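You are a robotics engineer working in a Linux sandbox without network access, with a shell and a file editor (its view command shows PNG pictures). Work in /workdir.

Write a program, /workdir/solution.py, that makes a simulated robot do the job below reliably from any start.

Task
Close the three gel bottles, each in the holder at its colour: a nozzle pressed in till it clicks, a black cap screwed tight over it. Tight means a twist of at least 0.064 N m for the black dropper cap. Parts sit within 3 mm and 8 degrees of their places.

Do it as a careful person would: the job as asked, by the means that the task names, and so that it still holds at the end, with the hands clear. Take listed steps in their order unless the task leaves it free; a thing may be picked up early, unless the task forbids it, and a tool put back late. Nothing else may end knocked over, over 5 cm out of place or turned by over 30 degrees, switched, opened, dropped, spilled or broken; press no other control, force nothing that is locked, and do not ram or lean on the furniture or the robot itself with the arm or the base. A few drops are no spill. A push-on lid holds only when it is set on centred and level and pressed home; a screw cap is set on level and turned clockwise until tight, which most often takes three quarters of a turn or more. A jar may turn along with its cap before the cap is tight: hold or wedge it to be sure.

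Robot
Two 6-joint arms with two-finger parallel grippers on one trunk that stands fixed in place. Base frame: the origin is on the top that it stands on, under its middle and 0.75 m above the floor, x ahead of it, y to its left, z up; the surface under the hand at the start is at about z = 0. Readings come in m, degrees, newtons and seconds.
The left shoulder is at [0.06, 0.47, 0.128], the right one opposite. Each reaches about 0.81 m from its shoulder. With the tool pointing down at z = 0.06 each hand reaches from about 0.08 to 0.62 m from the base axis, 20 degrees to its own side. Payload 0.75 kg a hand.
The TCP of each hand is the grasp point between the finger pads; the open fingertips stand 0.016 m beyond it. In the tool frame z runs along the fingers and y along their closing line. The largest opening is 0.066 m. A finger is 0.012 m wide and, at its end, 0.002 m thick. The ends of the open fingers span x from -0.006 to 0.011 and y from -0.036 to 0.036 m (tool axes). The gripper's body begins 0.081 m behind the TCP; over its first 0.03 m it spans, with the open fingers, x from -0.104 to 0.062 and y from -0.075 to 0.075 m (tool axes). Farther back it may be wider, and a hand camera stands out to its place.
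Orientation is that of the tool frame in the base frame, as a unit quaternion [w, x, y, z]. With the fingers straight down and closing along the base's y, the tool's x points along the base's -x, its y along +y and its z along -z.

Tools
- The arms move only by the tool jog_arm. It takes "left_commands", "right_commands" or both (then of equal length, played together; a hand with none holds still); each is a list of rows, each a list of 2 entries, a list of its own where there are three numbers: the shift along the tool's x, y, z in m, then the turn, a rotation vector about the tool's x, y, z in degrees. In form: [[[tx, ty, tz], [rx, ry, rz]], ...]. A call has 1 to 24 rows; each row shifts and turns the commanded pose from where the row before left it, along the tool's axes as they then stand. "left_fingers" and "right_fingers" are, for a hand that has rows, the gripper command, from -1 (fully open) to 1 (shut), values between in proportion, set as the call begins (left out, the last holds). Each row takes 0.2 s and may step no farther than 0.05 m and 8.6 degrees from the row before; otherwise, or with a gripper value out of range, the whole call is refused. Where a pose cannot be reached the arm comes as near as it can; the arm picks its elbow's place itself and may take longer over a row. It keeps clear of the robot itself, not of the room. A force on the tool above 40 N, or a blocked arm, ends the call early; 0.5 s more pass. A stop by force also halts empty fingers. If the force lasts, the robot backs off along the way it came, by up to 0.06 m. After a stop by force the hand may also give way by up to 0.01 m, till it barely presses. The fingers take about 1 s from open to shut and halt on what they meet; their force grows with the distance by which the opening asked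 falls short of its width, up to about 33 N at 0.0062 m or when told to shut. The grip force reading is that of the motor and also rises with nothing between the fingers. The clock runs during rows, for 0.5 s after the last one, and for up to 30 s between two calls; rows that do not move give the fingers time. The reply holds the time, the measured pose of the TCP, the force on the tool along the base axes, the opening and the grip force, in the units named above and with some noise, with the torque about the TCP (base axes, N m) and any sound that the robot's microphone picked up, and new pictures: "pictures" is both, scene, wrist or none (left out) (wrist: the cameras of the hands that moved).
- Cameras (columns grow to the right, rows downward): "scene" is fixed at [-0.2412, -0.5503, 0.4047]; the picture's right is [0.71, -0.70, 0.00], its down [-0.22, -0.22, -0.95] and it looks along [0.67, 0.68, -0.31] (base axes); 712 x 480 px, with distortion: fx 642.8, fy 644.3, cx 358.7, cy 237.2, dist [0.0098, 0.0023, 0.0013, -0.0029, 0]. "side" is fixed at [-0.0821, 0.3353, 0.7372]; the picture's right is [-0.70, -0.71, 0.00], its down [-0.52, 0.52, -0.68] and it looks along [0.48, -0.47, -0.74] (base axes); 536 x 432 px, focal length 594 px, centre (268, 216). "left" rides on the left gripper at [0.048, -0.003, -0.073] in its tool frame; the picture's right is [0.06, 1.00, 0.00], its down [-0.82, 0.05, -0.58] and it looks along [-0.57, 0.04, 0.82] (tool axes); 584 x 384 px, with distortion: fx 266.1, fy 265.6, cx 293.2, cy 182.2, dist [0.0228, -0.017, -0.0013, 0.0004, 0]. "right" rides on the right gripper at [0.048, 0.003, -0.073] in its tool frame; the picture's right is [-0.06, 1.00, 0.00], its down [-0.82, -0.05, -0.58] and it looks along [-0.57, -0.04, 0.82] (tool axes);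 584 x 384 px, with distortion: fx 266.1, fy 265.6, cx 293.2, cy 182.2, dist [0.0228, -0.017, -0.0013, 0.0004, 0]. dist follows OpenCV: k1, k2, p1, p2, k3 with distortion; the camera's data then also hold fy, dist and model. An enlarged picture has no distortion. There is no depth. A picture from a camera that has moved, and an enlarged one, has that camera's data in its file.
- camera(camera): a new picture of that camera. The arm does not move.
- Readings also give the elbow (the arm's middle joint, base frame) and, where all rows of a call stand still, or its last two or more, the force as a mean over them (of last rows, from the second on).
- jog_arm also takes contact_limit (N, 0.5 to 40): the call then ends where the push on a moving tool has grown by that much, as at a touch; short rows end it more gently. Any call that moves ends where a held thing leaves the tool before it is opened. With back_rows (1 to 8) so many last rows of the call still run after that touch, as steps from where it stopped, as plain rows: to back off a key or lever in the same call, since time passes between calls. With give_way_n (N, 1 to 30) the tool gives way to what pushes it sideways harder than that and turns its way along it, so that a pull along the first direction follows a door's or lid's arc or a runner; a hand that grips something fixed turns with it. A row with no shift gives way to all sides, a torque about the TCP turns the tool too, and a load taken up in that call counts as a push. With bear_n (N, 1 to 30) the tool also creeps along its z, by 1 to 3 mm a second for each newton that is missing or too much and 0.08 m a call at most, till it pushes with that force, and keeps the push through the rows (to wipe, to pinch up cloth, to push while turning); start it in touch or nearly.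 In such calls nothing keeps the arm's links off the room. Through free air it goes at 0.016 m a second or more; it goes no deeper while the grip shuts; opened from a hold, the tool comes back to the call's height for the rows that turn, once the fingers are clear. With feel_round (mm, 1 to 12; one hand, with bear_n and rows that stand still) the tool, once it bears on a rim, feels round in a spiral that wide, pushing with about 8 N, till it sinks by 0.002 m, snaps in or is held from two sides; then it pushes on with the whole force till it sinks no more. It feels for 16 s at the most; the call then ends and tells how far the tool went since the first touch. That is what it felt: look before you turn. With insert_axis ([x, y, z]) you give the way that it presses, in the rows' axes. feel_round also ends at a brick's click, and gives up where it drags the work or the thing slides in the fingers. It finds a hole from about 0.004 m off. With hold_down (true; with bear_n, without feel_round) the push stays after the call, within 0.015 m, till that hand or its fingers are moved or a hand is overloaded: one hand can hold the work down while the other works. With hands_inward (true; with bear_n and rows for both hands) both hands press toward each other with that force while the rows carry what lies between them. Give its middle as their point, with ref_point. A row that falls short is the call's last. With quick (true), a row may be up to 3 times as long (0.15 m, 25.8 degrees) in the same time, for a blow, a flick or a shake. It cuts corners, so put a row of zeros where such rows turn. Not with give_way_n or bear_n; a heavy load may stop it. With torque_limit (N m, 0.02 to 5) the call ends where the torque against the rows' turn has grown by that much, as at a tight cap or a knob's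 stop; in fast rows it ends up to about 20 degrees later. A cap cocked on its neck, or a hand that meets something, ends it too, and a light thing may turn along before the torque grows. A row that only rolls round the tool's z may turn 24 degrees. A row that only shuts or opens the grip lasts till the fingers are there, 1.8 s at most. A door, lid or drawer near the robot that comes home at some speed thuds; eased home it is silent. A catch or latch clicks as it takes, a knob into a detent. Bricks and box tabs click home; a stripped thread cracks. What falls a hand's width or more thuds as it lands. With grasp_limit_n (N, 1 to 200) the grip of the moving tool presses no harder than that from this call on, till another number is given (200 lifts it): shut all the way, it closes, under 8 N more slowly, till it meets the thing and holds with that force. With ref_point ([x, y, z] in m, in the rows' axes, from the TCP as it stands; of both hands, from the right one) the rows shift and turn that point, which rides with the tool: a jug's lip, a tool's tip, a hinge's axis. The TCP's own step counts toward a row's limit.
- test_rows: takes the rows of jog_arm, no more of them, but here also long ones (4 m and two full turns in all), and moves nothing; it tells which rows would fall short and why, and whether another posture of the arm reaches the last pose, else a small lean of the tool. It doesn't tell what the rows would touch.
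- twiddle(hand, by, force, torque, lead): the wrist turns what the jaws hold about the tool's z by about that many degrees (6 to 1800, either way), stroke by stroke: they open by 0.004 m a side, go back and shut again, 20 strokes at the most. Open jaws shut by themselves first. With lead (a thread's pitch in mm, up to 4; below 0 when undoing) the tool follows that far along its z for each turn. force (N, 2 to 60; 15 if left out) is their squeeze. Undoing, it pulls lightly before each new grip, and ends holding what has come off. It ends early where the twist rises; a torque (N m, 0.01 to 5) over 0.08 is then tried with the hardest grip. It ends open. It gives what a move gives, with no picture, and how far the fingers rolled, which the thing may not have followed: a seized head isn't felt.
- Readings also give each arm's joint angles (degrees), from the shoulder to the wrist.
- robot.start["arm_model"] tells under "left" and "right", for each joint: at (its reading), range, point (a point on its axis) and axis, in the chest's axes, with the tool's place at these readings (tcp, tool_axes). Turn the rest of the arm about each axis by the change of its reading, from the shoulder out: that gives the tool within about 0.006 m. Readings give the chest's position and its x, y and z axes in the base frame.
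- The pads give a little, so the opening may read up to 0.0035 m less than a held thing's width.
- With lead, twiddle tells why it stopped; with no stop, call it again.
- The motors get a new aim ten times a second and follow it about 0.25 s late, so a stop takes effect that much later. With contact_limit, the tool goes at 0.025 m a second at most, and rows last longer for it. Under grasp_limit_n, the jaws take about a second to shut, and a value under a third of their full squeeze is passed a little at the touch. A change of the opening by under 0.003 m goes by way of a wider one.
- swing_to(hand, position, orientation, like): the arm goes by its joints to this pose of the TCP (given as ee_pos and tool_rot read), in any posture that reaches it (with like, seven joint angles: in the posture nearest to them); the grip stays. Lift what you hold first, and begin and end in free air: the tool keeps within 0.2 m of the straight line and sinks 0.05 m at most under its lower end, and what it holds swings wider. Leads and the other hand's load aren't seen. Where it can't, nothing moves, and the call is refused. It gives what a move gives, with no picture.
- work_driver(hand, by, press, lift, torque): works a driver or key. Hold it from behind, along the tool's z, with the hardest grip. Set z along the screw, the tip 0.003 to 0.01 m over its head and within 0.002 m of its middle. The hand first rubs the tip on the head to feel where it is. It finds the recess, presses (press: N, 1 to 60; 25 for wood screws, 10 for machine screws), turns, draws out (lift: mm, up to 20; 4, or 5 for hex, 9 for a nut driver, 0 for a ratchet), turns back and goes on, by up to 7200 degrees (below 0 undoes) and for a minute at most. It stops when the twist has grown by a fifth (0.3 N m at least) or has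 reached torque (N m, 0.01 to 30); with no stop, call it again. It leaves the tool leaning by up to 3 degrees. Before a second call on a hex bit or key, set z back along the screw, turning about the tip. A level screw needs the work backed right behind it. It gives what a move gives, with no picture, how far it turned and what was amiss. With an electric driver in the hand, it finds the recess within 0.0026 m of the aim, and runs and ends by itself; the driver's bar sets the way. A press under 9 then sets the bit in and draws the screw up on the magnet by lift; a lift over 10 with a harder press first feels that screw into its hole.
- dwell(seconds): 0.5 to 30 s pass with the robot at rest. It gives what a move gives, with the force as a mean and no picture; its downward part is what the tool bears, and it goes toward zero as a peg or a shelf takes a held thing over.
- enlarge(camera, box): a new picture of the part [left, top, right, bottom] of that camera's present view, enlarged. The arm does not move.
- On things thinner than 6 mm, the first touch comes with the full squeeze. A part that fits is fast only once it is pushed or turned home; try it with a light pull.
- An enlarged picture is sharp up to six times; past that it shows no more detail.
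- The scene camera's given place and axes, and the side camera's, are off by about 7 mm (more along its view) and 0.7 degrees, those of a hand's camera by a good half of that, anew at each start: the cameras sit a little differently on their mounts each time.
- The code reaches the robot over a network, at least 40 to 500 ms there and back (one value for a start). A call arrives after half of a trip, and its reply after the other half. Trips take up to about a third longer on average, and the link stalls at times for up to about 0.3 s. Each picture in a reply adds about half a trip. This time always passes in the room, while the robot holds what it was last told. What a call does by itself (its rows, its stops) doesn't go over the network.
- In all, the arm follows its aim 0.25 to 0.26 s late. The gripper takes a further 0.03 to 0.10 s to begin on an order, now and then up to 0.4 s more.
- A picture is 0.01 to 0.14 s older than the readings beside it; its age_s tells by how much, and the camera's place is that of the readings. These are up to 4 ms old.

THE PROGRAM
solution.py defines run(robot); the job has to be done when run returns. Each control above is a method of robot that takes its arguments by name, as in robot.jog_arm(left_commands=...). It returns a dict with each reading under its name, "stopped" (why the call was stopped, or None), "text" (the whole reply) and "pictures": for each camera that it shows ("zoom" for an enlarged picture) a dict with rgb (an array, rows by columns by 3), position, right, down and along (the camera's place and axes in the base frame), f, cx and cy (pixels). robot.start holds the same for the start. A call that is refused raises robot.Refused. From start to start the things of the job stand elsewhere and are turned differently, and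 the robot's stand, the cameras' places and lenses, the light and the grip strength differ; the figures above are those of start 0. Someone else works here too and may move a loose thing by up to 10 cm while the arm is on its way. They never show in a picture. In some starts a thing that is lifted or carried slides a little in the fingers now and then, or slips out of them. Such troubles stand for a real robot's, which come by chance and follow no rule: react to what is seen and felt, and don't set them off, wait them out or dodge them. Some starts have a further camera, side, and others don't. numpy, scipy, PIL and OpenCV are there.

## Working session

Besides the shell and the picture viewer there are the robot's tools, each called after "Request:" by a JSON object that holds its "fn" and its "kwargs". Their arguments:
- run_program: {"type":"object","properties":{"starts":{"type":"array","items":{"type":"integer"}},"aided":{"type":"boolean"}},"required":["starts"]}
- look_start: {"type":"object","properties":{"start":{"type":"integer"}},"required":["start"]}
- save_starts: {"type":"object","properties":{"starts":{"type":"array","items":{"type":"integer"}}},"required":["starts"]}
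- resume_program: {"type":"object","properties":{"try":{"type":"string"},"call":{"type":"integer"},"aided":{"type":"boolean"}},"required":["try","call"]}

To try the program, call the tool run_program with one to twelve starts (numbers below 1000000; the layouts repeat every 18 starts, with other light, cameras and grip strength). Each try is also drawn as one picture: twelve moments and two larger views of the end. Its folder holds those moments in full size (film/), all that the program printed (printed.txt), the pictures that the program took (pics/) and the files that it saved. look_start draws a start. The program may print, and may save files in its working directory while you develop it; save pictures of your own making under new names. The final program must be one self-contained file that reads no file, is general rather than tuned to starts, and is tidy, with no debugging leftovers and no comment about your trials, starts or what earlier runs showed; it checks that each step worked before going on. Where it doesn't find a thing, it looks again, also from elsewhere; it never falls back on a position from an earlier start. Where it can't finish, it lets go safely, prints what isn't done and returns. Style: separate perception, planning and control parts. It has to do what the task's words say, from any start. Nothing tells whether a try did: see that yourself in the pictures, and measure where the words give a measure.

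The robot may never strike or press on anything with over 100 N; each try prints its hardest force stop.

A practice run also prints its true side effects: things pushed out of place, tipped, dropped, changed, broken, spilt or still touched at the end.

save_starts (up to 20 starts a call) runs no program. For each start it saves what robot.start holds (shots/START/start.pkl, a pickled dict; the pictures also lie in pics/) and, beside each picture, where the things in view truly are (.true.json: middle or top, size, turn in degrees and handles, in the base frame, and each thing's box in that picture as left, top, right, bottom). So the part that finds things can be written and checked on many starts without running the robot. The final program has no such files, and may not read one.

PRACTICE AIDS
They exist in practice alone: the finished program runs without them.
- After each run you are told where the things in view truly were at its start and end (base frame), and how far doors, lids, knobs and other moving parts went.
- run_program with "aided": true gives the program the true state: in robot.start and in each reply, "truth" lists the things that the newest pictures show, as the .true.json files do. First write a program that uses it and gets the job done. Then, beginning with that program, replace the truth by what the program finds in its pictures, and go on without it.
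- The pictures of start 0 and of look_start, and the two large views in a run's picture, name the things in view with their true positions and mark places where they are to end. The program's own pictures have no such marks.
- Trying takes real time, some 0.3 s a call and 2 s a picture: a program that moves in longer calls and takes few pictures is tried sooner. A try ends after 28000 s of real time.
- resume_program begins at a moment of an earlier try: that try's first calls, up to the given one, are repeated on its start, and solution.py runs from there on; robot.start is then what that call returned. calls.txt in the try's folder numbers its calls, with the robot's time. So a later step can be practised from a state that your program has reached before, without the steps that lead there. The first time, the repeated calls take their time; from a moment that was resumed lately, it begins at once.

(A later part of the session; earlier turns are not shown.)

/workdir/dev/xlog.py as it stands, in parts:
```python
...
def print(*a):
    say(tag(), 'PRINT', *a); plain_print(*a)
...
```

Request:
{"fn": "run_program", "kwargs": {"starts": [8001,8002,8003,8004,8005,8006,8007,8008,8009,8010,8011,8012]}}

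```text
start 8001: the program ran to its end; ended at 1564 s after 810 calls; force stops 0; side effects: none; picture: runs/030_start8001/film.png
truly, at the start (base frame, m): bottle holder middle [0.226, 0.009, 0.022], turned 27.0 degrees; green gel bottle middle [0.324, 0.241, 0.047], turned 171.0 degrees; red gel bottle middle [0.07, 0.147, 0.022], turned -85.0 degrees; blue gel bottle middle [0.267, 0.267, 0.047], turned -89.0 degrees; dropper nozzle middle [0.377, 0.134, 0.025], turned 35.0 degrees; dropper nozzle middle [0.366, 0.055, 0.025], turned 152.0 degrees; dropper nozzle middle [0.368, -0.008, 0.025], turned 65.0 degrees; black dropper cap middle [0.075, -0.051, 0.022], turned -14.0 degrees; black dropper cap middle [0.265, -0.143, 0.031], turned -89.0 degrees; black dropper cap middle [0.298, -0.097, 0.031], turned -122.0 degrees; grey project board middle [0.261, 0.062, 0.011], turned -89.0 degrees; leaflet middle [0.517, 0.117, 0.133], turned -92.0 degrees
truly, at the end (base frame, m): bottle holder middle [0.225, 0.011, 0.022], turned 26.0 degrees; green gel bottle middle [0.168, -0.013, 0.053], turned 114.0 degrees; red gel bottle middle [0.223, 0.015, 0.053], turned -66.0 degrees; blue gel bottle middle [0.279, 0.042, 0.053], turned -156.0 degrees; dropper nozzle middle [0.168, -0.013, 0.098], turned 80.0 degrees; dropper nozzle middle [0.279, 0.042, 0.098], turned -94.0 degrees; dropper nozzle middle [0.223, 0.015, 0.099], turned -3.0 degrees; black dropper cap middle [0.168, -0.013, 0.099], turned 161.0 degrees; black dropper cap middle [0.279, 0.042, 0.099], turned -129.0 degrees; black dropper cap middle [0.223, 0.015, 0.099], turned -110.0 degrees; blue painting t-shirt middle [0.272, -0.627, 0.044]; grey project board middle [0.261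, 0.063, 0.011], turned -89.0 degrees; leaflet middle [0.517, 0.117, 0.133], turned -92.0 degrees
The blue bottle's nozzle has clicked in.
The red bottle's nozzle has clicked in.
The green bottle's nozzle has clicked in.
The green bottle's cap is tight at 0.111 N m.
The red bottle's cap is tight at 0.148 N m.
The blue bottle's cap is tight at 0.115 N m.
All three bottles are closed.

start 8002: the program ran to its end; ended at 1688 s after 793 calls; force stops 0; side effects: none; picture: runs/030_start8002/film.png
truly, at the start (base frame, m): bottle holder middle [0.18, -0.009, 0.022], turned 6.0 degrees; green gel bottle middle [0.343, 0.185, 0.047], turned -39.0 degrees; red gel bottle middle [0.209, 0.183, 0.047], turned -9.0 degrees; blue gel bottle middle [0.271, 0.241, 0.047], turned 89.0 degrees; dropper nozzle middle [0.355, 0.126, 0.025], turned -72.0 degrees; dropper nozzle middle [0.302, 0.023, 0.025], turned -140.0 degrees; dropper nozzle middle [0.322, -0.024, 0.025], turned 30.0 degrees; black dropper cap middle [0.15, -0.115, 0.031], turned -46.0 degrees; black dropper cap middle [0.251, -0.229, 0.012], turned 1.0 degrees; black dropper cap middle [0.37, -0.108, 0.031], turned -2.0 degrees; leaflet middle [0.5, 0.125, 0.133], turned -91.0 degrees; grey project board middle [0.251, 0.053, 0.011], turned -89.0 degrees
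truly, at the end (base frame, m): bottle holder middle [0.178, -0.006, 0.022], turned 5.0 degrees; green gel bottle middle [0.116, -0.007, 0.053], turned 3.0 degrees; red gel bottle middle [0.178, -0.002, 0.053], turned 3.0 degrees; blue gel bottle middle [0.24, 0.003, 0.053], turned -177.0 degrees; dropper nozzle middle [0.116, -0.007, 0.098], turned -23.0 degrees; dropper nozzle middle [0.24, 0.003, 0.098], turned 148.0 degrees; dropper nozzle middle [0.178, -0.002, 0.098], turned 50.0 degrees; black dropper cap middle [0.116, -0.007, 0.099], turned -42.0 degrees; black dropper cap middle [0.178, -0.002, 0.099], turned -66.0 degrees; black dropper cap middle [0.24, 0.003, 0.099], turned 5.0 degrees; blue painting t-shirt middle [0.272, -0.627, 0.044]; leaflet middle [0.5, 0.125, 0.133], turned -91.0 degrees; grey project board middle [0.251, 0.054, 0.011], turned -89.0 degrees
Looking again: the left arm stopped: stopped in row 8 (left hand): the held thing left the tool; the commanded pose is now the measured one.
The blue bottle's nozzle has clicked in.
Looking again: the nozzle is not where it was.
The red bottle's nozzle has clicked in.
The green bottle's nozzle has clicked in.
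The green bottle's cap is tight at 0.151 N m.
The blue bottle's cap is tight at 0.116 N m.
The red bottle's cap is tight at 0.185 N m.
All three bottles are closed.

start 8003: the program ran to its end; ended at 1382 s after 724 calls; force stops 0; side effects: none; picture: runs/030_start8003/film.png
truly, at the start (base frame, m): bottle holder middle [0.23, 0.023, 0.022], turned -10.0 degrees; green gel bottle middle [0.408, 0.096, 0.047], turned 115.0 degrees; red gel bottle middle [0.186, 0.161, 0.047], turned -173.0 degrees; blue gel bottle middle [0.295, 0.203, 0.047], turned 135.0 degrees; dropper nozzle middle [0.387, 0.046, 0.028], turned -90.0 degrees; dropper nozzle middle [0.387, -0.002, 0.028], turned -90.0 degrees; dropper nozzle middle [0.433, -0.054, 0.025], turned 118.0 degrees; black dropper cap middle [0.113, -0.091, 0.022], turned 55.0 degrees; black dropper cap middle [0.279, -0.18, 0.031], turned 87.0 degrees; black dropper cap middle [0.347, -0.137, 0.031], turned -11.0 degrees; grey project board middle [0.307, -0.002, 0.011], turned -90.0 degrees; leaflet middle [0.584, 0.027, 0.133], turned -90.0 degrees
truly, at the end (base frame, m): bottle holder middle [0.228, 0.021, 0.022], turned -11.0 degrees; green gel bottle middle [0.168, 0.037, 0.053], turned 167.0 degrees; red gel bottle middle [0.229, 0.025, 0.053], turned 167.0 degrees; blue gel bottle middle [0.29, 0.013, 0.053], turned 167.0 degrees; dropper nozzle middle [0.229, 0.025, 0.098], turned -118.0 degrees; dropper nozzle middle [0.29, 0.013, 0.098], turned 137.0 degrees; dropper nozzle middle [0.168, 0.037, 0.098], turned 151.0 degrees; black dropper cap middle [0.168, 0.037, 0.099], turned 48.0 degrees; black dropper cap middle [0.229, 0.025, 0.099], turned 100.0 degrees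; black dropper cap middle [0.29, 0.013, 0.099], turned 7.0 degrees; blue painting t-shirt middle [0.322, -0.677, 0.044]
The blue bottle's nozzle has clicked in.
The red bottle's nozzle has clicked in.
The green bottle's nozzle has clicked in.
The green bottle's cap is tight at 0.113 N m.
The blue bottle's cap is tight at 0.113 N m.
The red bottle's cap is tight at 0.110 N m.
All three bottles are closed.

start 8004: the program ran to its end; ended at 1476 s after 848 calls; force stops 0; side effects: none; picture: runs/030_start8004/film.png
truly, at the start (base frame, m): bottle holder middle [0.256, 0.049, 0.022], turned 85.0 degrees; green gel bottle middle [0.404, 0.155, 0.047], turned -43.0 degrees; red gel bottle middle [0.189, 0.22, 0.047], turned 15.0 degrees; blue gel bottle middle [0.31, 0.314, 0.022], turned -178.0 degrees; dropper nozzle middle [0.339, 0.072, 0.025], turned -167.0 degrees; dropper nozzle middle [0.406, 0.025, 0.025], turned 153.0 degrees; dropper nozzle middle [0.348, -0.078, 0.025], turned 72.0 degrees; black dropper cap middle [0.214, -0.165, 0.031], turned -78.0 degrees; black dropper cap middle [0.324, -0.21, 0.031], turned 4.0 degrees; black dropper cap middle [0.375, -0.124, 0.031], turned -47.0 degrees; grey project board middle [0.293, 0.02, 0.011], turned -88.0 degrees; leaflet middle [0.549, 0.014, 0.133], turned -90.0 degrees
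truly, at the end (base frame, m): bottle holder middle [0.252, 0.053, 0.022], turned 85.0 degrees; green gel bottle middle [0.242, -0.008, 0.053], turned -97.0 degrees; red gel bottle middle [0.248, 0.054, 0.053], turned -7.0 degrees; blue gel bottle middle [0.254, 0.115, 0.053], turned -97.0 degrees; dropper nozzle middle [0.248, 0.054, 0.098], turned 126.0 degrees; dropper nozzle middle [0.254, 0.115, 0.098], turned -110.0 degrees; dropper nozzle middle [0.242, -0.008, 0.098], turned 80.0 degrees; black dropper cap middle [0.242, -0.008, 0.099], turned -75.0 degrees; black dropper cap middle [0.254, 0.115, 0.099], turned 58.0 degrees; black dropper cap middle [0.248, 0.054, 0.099], turned -28.0 degrees; blue painting t-shirt middle [0.322, -0.677, 0.044]
The red bottle's nozzle has clicked in.
The green bottle's nozzle has clicked in.
The blue bottle's nozzle has clicked in.
The green bottle's cap is tight at 0.131 N m.
The red bottle's cap is tight at 0.203 N m.
The blue bottle's cap is tight at 0.158 N m.
All three bottles are closed.

start 8005: the program ran to its end; ended at 1470 s after 822 calls; force stops 0; side effects: none; picture: runs/030_start8005/film.png
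truly, at the start (base frame, m): bottle holder middle [0.156, 0.0, 0.022], turned -90.0 degrees; green gel bottle middle [0.327, 0.099, 0.047], turned -150.0 degrees; red gel bottle middle [0.091, 0.181, 0.047], turned -50.0 degrees; blue gel bottle middle [0.217, 0.238, 0.047], turned -16.0 degrees; dropper nozzle middle [0.32, 0.041, 0.025], turned 31.0 degrees; dropper nozzle middle [0.318, -0.011, 0.025], turned 100.0 degrees; dropper nozzle middle [0.238, -0.042, 0.025], turned 36.0 degrees; black dropper cap middle [0.175, -0.161, 0.031], turned -136.0 degrees; black dropper cap middle [0.205, -0.205, 0.031], turned -90.0 degrees; black dropper cap middle [0.359, -0.153, 0.019], turned 132.0 degrees; leaflet middle [0.47, 0.0, 0.133], turned -90.0 degrees; grey project board middle [0.205, 0.0, 0.011], turned -90.0 degrees
truly, at the end (base frame, m): bottle holder middle [0.154, -0.006, 0.022], turned -91.0 degrees; green gel bottle middle [0.159, 0.056, 0.053], turned 177.0 degrees; red gel bottle middle [0.158, -0.006, 0.053], turned -93.0 degrees; blue gel bottle middle [0.156, -0.068, 0.053], turned -93.0 degrees; dropper nozzle middle [0.159, 0.056, 0.098], turned -18.0 degrees; dropper nozzle middle [0.158, -0.006, 0.098], turned 24.0 degrees; dropper nozzle middle [0.156, -0.068, 0.098], turned 48.0 degrees; black dropper cap middle [0.156, -0.068, 0.099], turned -138.0 degrees; black dropper cap middle [0.158, -0.006, 0.099], turned -72.0 degrees; black dropper cap middle [0.159, 0.056, 0.099], turned 146.0 degrees; blue painting t-shirt middle [0.222, -0.677, 0.044]
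The blue bottle's nozzle has clicked in.
The red bottle's nozzle has clicked in.
The green bottle's nozzle has clicked in.
The blue bottle's cap is tight at 0.128 N m.
The red bottle's cap is tight at 0.147 N m.
The green bottle's cap is tight at 0.125 N m.
All three bottles are closed.

start 8006: the program ran to its end; ended at 1352 s after 824 calls; force stops 0; side effects: none; picture: runs/030_start8006/film.png
truly, at the start (base frame, m): bottle holder middle [0.19, -0.079, 0.022], turned -151.0 degrees; green gel bottle middle [0.345, 0.044, 0.047], turned -109.0 degrees; red gel bottle middle [0.21, 0.074, 0.047], turned 7.0 degrees; blue gel bottle middle [0.248, 0.173, 0.047], turned 80.0 degrees; dropper nozzle middle [0.376, -0.038, 0.025], turned 138.0 degrees; dropper nozzle middle [0.331, -0.063, 0.028], turned -86.0 degrees; dropper nozzle middle [0.36, -0.095, 0.025], turned 79.0 degrees; black dropper cap middle [0.251, -0.203, 0.031], turned 37.0 degrees; black dropper cap middle [0.293, -0.266, 0.031], turned -92.0 degrees; black dropper cap middle [0.354, -0.246, 0.031], turned -68.0 degrees; leaflet middle [0.525, -0.038, 0.133], turned -92.0 degrees; grey project board middle [0.251, -0.069, 0.011], turned -86.0 degrees
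truly, at the end (base frame, m): bottle holder middle [0.185, -0.086, 0.022], turned -152.0 degrees; green gel bottle middle [0.242, -0.06, 0.053], turned -154.0 degrees; red gel bottle middle [0.187, -0.089, 0.053], turned -154.0 degrees; blue gel bottle middle [0.132, -0.118, 0.053], turned 26.0 degrees; dropper nozzle middle [0.132, -0.118, 0.098], turned 148.0 degrees; dropper nozzle middle [0.242, -0.06, 0.098], turned -75.0 degrees; dropper nozzle middle [0.187, -0.089, 0.098], turned 149.0 degrees; black dropper cap middle [0.187, -0.089, 0.099], turned 48.0 degrees; black dropper cap middle [0.242, -0.06, 0.099], turned -63.0 degrees; black dropper cap middle [0.132, -0.118, 0.099], turned -41.0 degrees; blue painting t-shirt middle [0.272, -0.727, 0.044]; grey project board middle [0.25, -0.071, 0.011], turned -86.0 degrees
The green bottle's nozzle has clicked in.
The red bottle's nozzle has clicked in.
The blue bottle's nozzle has clicked in.
The red bottle's cap is tight at 0.143 N m.
The green bottle's cap is tight at 0.115 N m.
The blue bottle's cap is tight at 0.259 N m.
All three bottles are closed.

start 8007: the program ran to its end; ended at 1289 s after 745 calls; force stops 0; side effects: none; picture: runs/030_start8007/film.png
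truly, at the start (base frame, m): bottle holder middle [0.179, 0.019, 0.022], turned -90.0 degrees; green gel bottle middle [0.36, 0.11, 0.047], turned -108.0 degrees; red gel bottle middle [0.163, 0.167, 0.047], turned 36.0 degrees; blue gel bottle middle [0.226, 0.236, 0.047], turned 81.0 degrees; dropper nozzle middle [0.285, 0.084, 0.025], turned 8.0 degrees; dropper nozzle middle [0.368, 0.02, 0.025], turned -57.0 degrees; dropper nozzle middle [0.326, -0.088, 0.025], turned 90.0 degrees; black dropper cap middle [0.151, -0.144, 0.031], turned -24.0 degrees; black dropper cap middle [0.259, -0.272, 0.012], turned -178.0 degrees; black dropper cap middle [0.309, -0.152, 0.031], turned 168.0 degrees; grey project board middle [0.249, 0.005, 0.011], turned -85.0 degrees; leaflet middle [0.525, -0.001, 0.133], turned -89.0 degrees
truly, at the end (base frame, m): bottle holder middle [0.178, 0.015, 0.022], turned -91.0 degrees; green gel bottle middle [0.184, 0.077, 0.053], turned 177.0 degrees; red gel bottle middle [0.182, 0.015, 0.053], turned -3.0 degrees; blue gel bottle middle [0.181, -0.047, 0.053], turned 88.0 degrees; dropper nozzle middle [0.184, 0.077, 0.098], turned -8.0 degrees; dropper nozzle middle [0.182, 0.015, 0.098], turned -73.0 degrees; dropper nozzle middle [0.181, -0.047, 0.098], turned 105.0 degrees; black dropper cap middle [0.181, -0.047, 0.099], turned -20.0 degrees; black dropper cap middle [0.184, 0.077, 0.099], turned -35.0 degrees; black dropper cap middle [0.182, 0.015, 0.099], turned -159.0 degrees; blue painting t-shirt middle [0.272, -0.677, 0.044]
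The green bottle's nozzle has clicked in.
The blue bottle's nozzle has clicked in.
The red bottle's nozzle has clicked in.
The blue bottle's cap is tight at 0.115 N m.
The red bottle's cap is tight at 0.126 N m.
The green bottle's cap is tight at 0.119 N m.
All three bottles are closed.

start 8008: the program ran to its end; ended at 1500 s after 811 calls; force stops 0; side effects: none; picture: runs/030_start8008/film.png
truly, at the start (base frame, m): bottle holder middle [0.202, -0.006, 0.022], turned -126.0 degrees; green gel bottle middle [0.404, 0.123, 0.047], turned 14.0 degrees; red gel bottle middle [0.257, 0.147, 0.047], turned -20.0 degrees; blue gel bottle middle [0.309, 0.224, 0.047], turned 12.0 degrees; dropper nozzle middle [0.331, 0.101, 0.025], turned -137.0 degrees; dropper nozzle middle [0.444, 0.009, 0.016], turned -18.0 degrees; dropper nozzle middle [0.363, -0.089, 0.025], turned -99.0 degrees; black dropper cap middle [0.251, -0.182, 0.031], turned 119.0 degrees; black dropper cap middle [0.268, -0.31, 0.022], turned -15.0 degrees; black dropper cap middle [0.457, -0.137, 0.013], turned -95.0 degrees; grey project board middle [0.305, 0.0, 0.011], turned -90.0 degrees; leaflet middle [0.572, -0.01, 0.133], turned -89.0 degrees
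truly, at the end (base frame, m): bottle holder middle [0.199, -0.014, 0.022], turned -126.0 degrees; green gel bottle middle [0.239, 0.034, 0.053], turned -38.0 degrees; red gel bottle middle [0.202, -0.016, 0.053], turned -38.0 degrees; blue gel bottle middle [0.165, -0.066, 0.053], turned -38.0 degrees; dropper nozzle middle [0.239, 0.034, 0.098], turned -145.0 degrees; dropper nozzle middle [0.165, -0.066, 0.098], turned 34.0 degrees; dropper nozzle middle [0.202, -0.016, 0.098], turned -73.0 degrees; black dropper cap middle [0.165, -0.066, 0.099], turned 141.0 degrees; black dropper cap middle [0.202, -0.016, 0.099], turned 28.0 degrees; black dropper cap middle [0.239, 0.034, 0.099], turned 66.0 degrees; blue painting t-shirt middle [0.322, -0.677, 0.044]
The green bottle's nozzle has clicked in.
The red bottle's nozzle has clicked in.
The blue bottle's nozzle has clicked in.
The blue bottle's cap is tight at 0.118 N m.
The red bottle's cap is tight at 0.122 N m.
The green bottle's cap is tight at 0.116 N m.
All three bottles are closed.

start 8009: the program ran to its end; ended at 1307 s after 795 calls; force stops 0; side effects: none; picture: runs/030_start8009/film.png
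truly, at the start (base frame, m): bottle holder middle [0.26, 0.013, 0.022], turned -91.0 degrees; green gel bottle middle [0.415, 0.175, 0.047], turned 147.0 degrees; red gel bottle middle [0.197, 0.143, 0.047], turned -90.0 degrees; blue gel bottle middle [0.323, 0.217, 0.047], turned -91.0 degrees; dropper nozzle middle [0.435, 0.105, 0.025], turned 91.0 degrees; dropper nozzle middle [0.437, 0.04, 0.025], turned -166.0 degrees; dropper nozzle middle [0.334, -0.042, 0.025], turned -175.0 degrees; black dropper cap middle [0.107, -0.094, 0.022], turned -45.0 degrees; black dropper cap middle [0.304, -0.193, 0.031], turned -91.0 degrees; black dropper cap middle [0.336, -0.121, 0.031], turned -158.0 degrees; grey project board middle [0.309, 0.012, 0.011], turned -91.0 degrees; leaflet middle [0.565, -0.046, 0.133], turned -91.0 degrees
truly, at the end (base frame, m): bottle holder middle [0.258, 0.014, 0.022], turned -92.0 degrees; green gel bottle middle [0.264, 0.076, 0.053], turned 86.0 degrees; red gel bottle middle [0.262, 0.014, 0.053], turned -94.0 degrees; blue gel bottle middle [0.259, -0.048, 0.053], turned 176.0 degrees; dropper nozzle middle [0.264, 0.076, 0.098], turned 88.0 degrees; dropper nozzle middle [0.262, 0.014, 0.098], turned -122.0 degrees; dropper nozzle middle [0.259, -0.048, 0.098], turned -168.0 degrees; black dropper cap middle [0.262, 0.014, 0.099], turned -46.0 degrees; black dropper cap middle [0.264, 0.076, 0.099], turned -26.0 degrees; black dropper cap middle [0.259, -0.048, 0.099], turned -142.0 degrees; blue painting t-shirt middle [0.322, -0.677, 0.044]
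The blue bottle's nozzle has clicked in.
The green bottle's nozzle has clicked in.
The red bottle's nozzle has clicked in.
The blue bottle's cap is tight at 0.125 N m.
The red bottle's cap is tight at 0.115 N m.
The green bottle's cap is tight at 0.270 N m.
All three bottles are closed.

start 8010: the program ran to its end; ended at 1590 s after 878 calls; force stops 0; side effects: none; picture: runs/030_start8010/film.png
truly, at the start (base frame, m): bottle holder middle [0.302, -0.047, 0.022], turned -96.0 degrees; green gel bottle middle [0.389, 0.071, 0.047], turned 20.0 degrees; red gel bottle middle [0.318, 0.141, 0.047], turned -158.0 degrees; blue gel bottle middle [0.381, 0.151, 0.047], turned -96.0 degrees; dropper nozzle middle [0.471, 0.026, 0.016], turned 146.0 degrees; dropper nozzle middle [0.474, -0.1, 0.025], turned 145.0 degrees; dropper nozzle middle [0.37, -0.111, 0.025], turned -101.0 degrees; black dropper cap middle [0.186, -0.125, 0.012], turned 88.0 degrees; black dropper cap middle [0.309, -0.248, 0.031], turned 177.0 degrees; black dropper cap middle [0.439, -0.197, 0.031], turned -1.0 degrees; grey project board middle [0.351, -0.052, 0.011], turned -96.0 degrees; leaflet middle [0.62, -0.05, 0.133], turned -90.0 degrees
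truly, at the end (base frame, m): bottle holder middle [0.297, -0.052, 0.022], turned -97.0 degrees; green gel bottle middle [0.308, 0.009, 0.053], turned -9.0 degrees; red gel bottle middle [0.301, -0.053, 0.053], turned 81.0 degrees; blue gel bottle middle [0.293, -0.114, 0.053], turned 171.0 degrees; dropper nozzle middle [0.308, 0.009, 0.098], turned -43.0 degrees; dropper nozzle middle [0.301, -0.053, 0.098], turned 151.0 degrees; dropper nozzle middle [0.293, -0.114, 0.098], turned -82.0 degrees; black dropper cap middle [0.308, 0.009, 0.099], turned -86.0 degrees; black dropper cap middle [0.293, -0.114, 0.099], turned -176.0 degrees; black dropper cap middle [0.301, -0.053, 0.099], turned 20.0 degrees; blue painting t-shirt middle [0.372, -0.727, 0.044]; grey project board middle [0.349, -0.053, 0.011], turned -96.0 degrees
The blue bottle's nozzle has clicked in.
The red bottle's nozzle has clicked in.
The green bottle's nozzle has clicked in.
The blue bottle's cap is tight at 0.210 N m.
The red bottle's cap is tight at 0.250 N m.
The green bottle's cap is tight at 0.112 N m.
All three bottles are closed.

start 8011: the program ran to its end; ended at 1671 s after 887 calls; force stops 0; side effects: none; picture: runs/030_start8011/film.png
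truly, at the start (base frame, m): bottle holder middle [0.261, 0.025, 0.022], turned -92.0 degrees; green gel bottle middle [0.345, 0.221, 0.047], turned 177.0 degrees; red gel bottle middle [0.193, 0.114, 0.047], turned 43.0 degrees; blue gel bottle middle [0.289, 0.339, 0.017], turned 20.0 degrees; dropper nozzle middle [0.415, 0.079, 0.025], turned 68.0 degrees; dropper nozzle middle [0.339, 0.04, 0.025], turned -75.0 degrees; dropper nozzle middle [0.444, -0.041, 0.016], turned 73.0 degrees; black dropper cap middle [0.153, -0.045, 0.012], turned 108.0 degrees; black dropper cap middle [0.282, -0.153, 0.031], turned 39.0 degrees; black dropper cap middle [0.393, -0.116, 0.031], turned -115.0 degrees; grey project board middle [0.31, 0.024, 0.011], turned -92.0 degrees; leaflet middle [0.581, -0.014, 0.133], turned -90.0 degrees
truly, at the end (base frame, m): bottle holder middle [0.259, 0.022, 0.022], turned -93.0 degrees; green gel bottle middle [0.266, 0.083, 0.053], turned 85.0 degrees; red gel bottle middle [0.263, 0.021, 0.053], turned -5.0 degrees; blue gel bottle middle [0.26, -0.041, 0.053], turned -95.0 degrees; dropper nozzle middle [0.266, 0.084, 0.098], turned 8.0 degrees; dropper nozzle middle [0.263, 0.022, 0.099], turned -94.0 degrees; dropper nozzle middle [0.26, -0.041, 0.098], turned -50.0 degrees; black dropper cap middle [0.266, 0.083, 0.099], turned -27.0 degrees; black dropper cap middle [0.26, -0.041, 0.099], turned 34.0 degrees; black dropper cap middle [0.263, 0.021, 0.099], turned -86.0 degrees; blue painting t-shirt middle [0.322, -0.627, 0.044]
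Looking again: the left arm stopped: stopped in row 8 (left hand): the held thing left the tool; the commanded pose is now the measured one.
The red bottle's nozzle has clicked in.
The green bottle's nozzle has clicked in.
The blue bottle's nozzle has clicked in.
The blue bottle's cap is tight at 0.173 N m.
The red bottle's cap is tight at 0.119 N m.
The green bottle's cap is tight at 0.113 N m.
All three bottles are closed.

start 8012: the program ran to its end; ended at 1559 s after 894 calls; force stops 0; side effects: none; picture: runs/030_start8012/film.png
truly, at the start (base frame, m): bottle holder middle [0.18, -0.009, 0.022], turned -10.0 degrees; green gel bottle middle [0.321, 0.107, 0.047], turned -170.0 degrees; red gel bottle middle [0.087, 0.13, 0.017], turned -168.0 degrees; blue gel bottle middle [0.285, 0.284, 0.017], turned -105.0 degrees; dropper nozzle middle [0.368, 0.06, 0.025], turned -22.0 degrees; dropper nozzle middle [0.384, 0.018, 0.025], turned 173.0 degrees; dropper nozzle middle [0.281, -0.086, 0.025], turned -157.0 degrees; black dropper cap middle [0.126, -0.102, 0.031], turned 31.0 degrees; black dropper cap middle [0.254, -0.185, 0.031], turned -169.0 degrees; black dropper cap middle [0.306, -0.163, 0.031], turned -94.0 degrees; leaflet middle [0.532, 0.034, 0.133], turned -90.0 degrees; grey project board middle [0.255, -0.019, 0.011], turned -94.0 degrees
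truly, at the end (base frame, m): bottle holder middle [0.177, -0.013, 0.022], turned -11.0 degrees; green gel bottle middle [0.117, 0.002, 0.053], turned -103.0 degrees; red gel bottle middle [0.178, -0.01, 0.053], turned 167.0 degrees; blue gel bottle middle [0.239, -0.021, 0.053], turned -102.0 degrees; dropper nozzle middle [0.178, -0.009, 0.099], turned -22.0 degrees; dropper nozzle middle [0.117, 0.002, 0.098], turned 178.0 degrees; dropper nozzle middle [0.239, -0.021, 0.098], turned -156.0 degrees; black dropper cap middle [0.117, 0.002, 0.099], turned -12.0 degrees; black dropper cap middle [0.178, -0.01, 0.099], turned -144.0 degrees; black dropper cap middle [0.239, -0.021, 0.099], turned -89.0 degrees; blue painting t-shirt middle [0.272, -0.727, 0.044]
The blue bottle's nozzle has clicked in.
The red bottle's nozzle has clicked in.
The green bottle's nozzle has clicked in.
The green bottle's cap is tight at 0.091 N m.
The blue bottle's cap is tight at 0.127 N m.
The red bottle's cap is tight at 0.135 N m.
All three bottles are closed.
```

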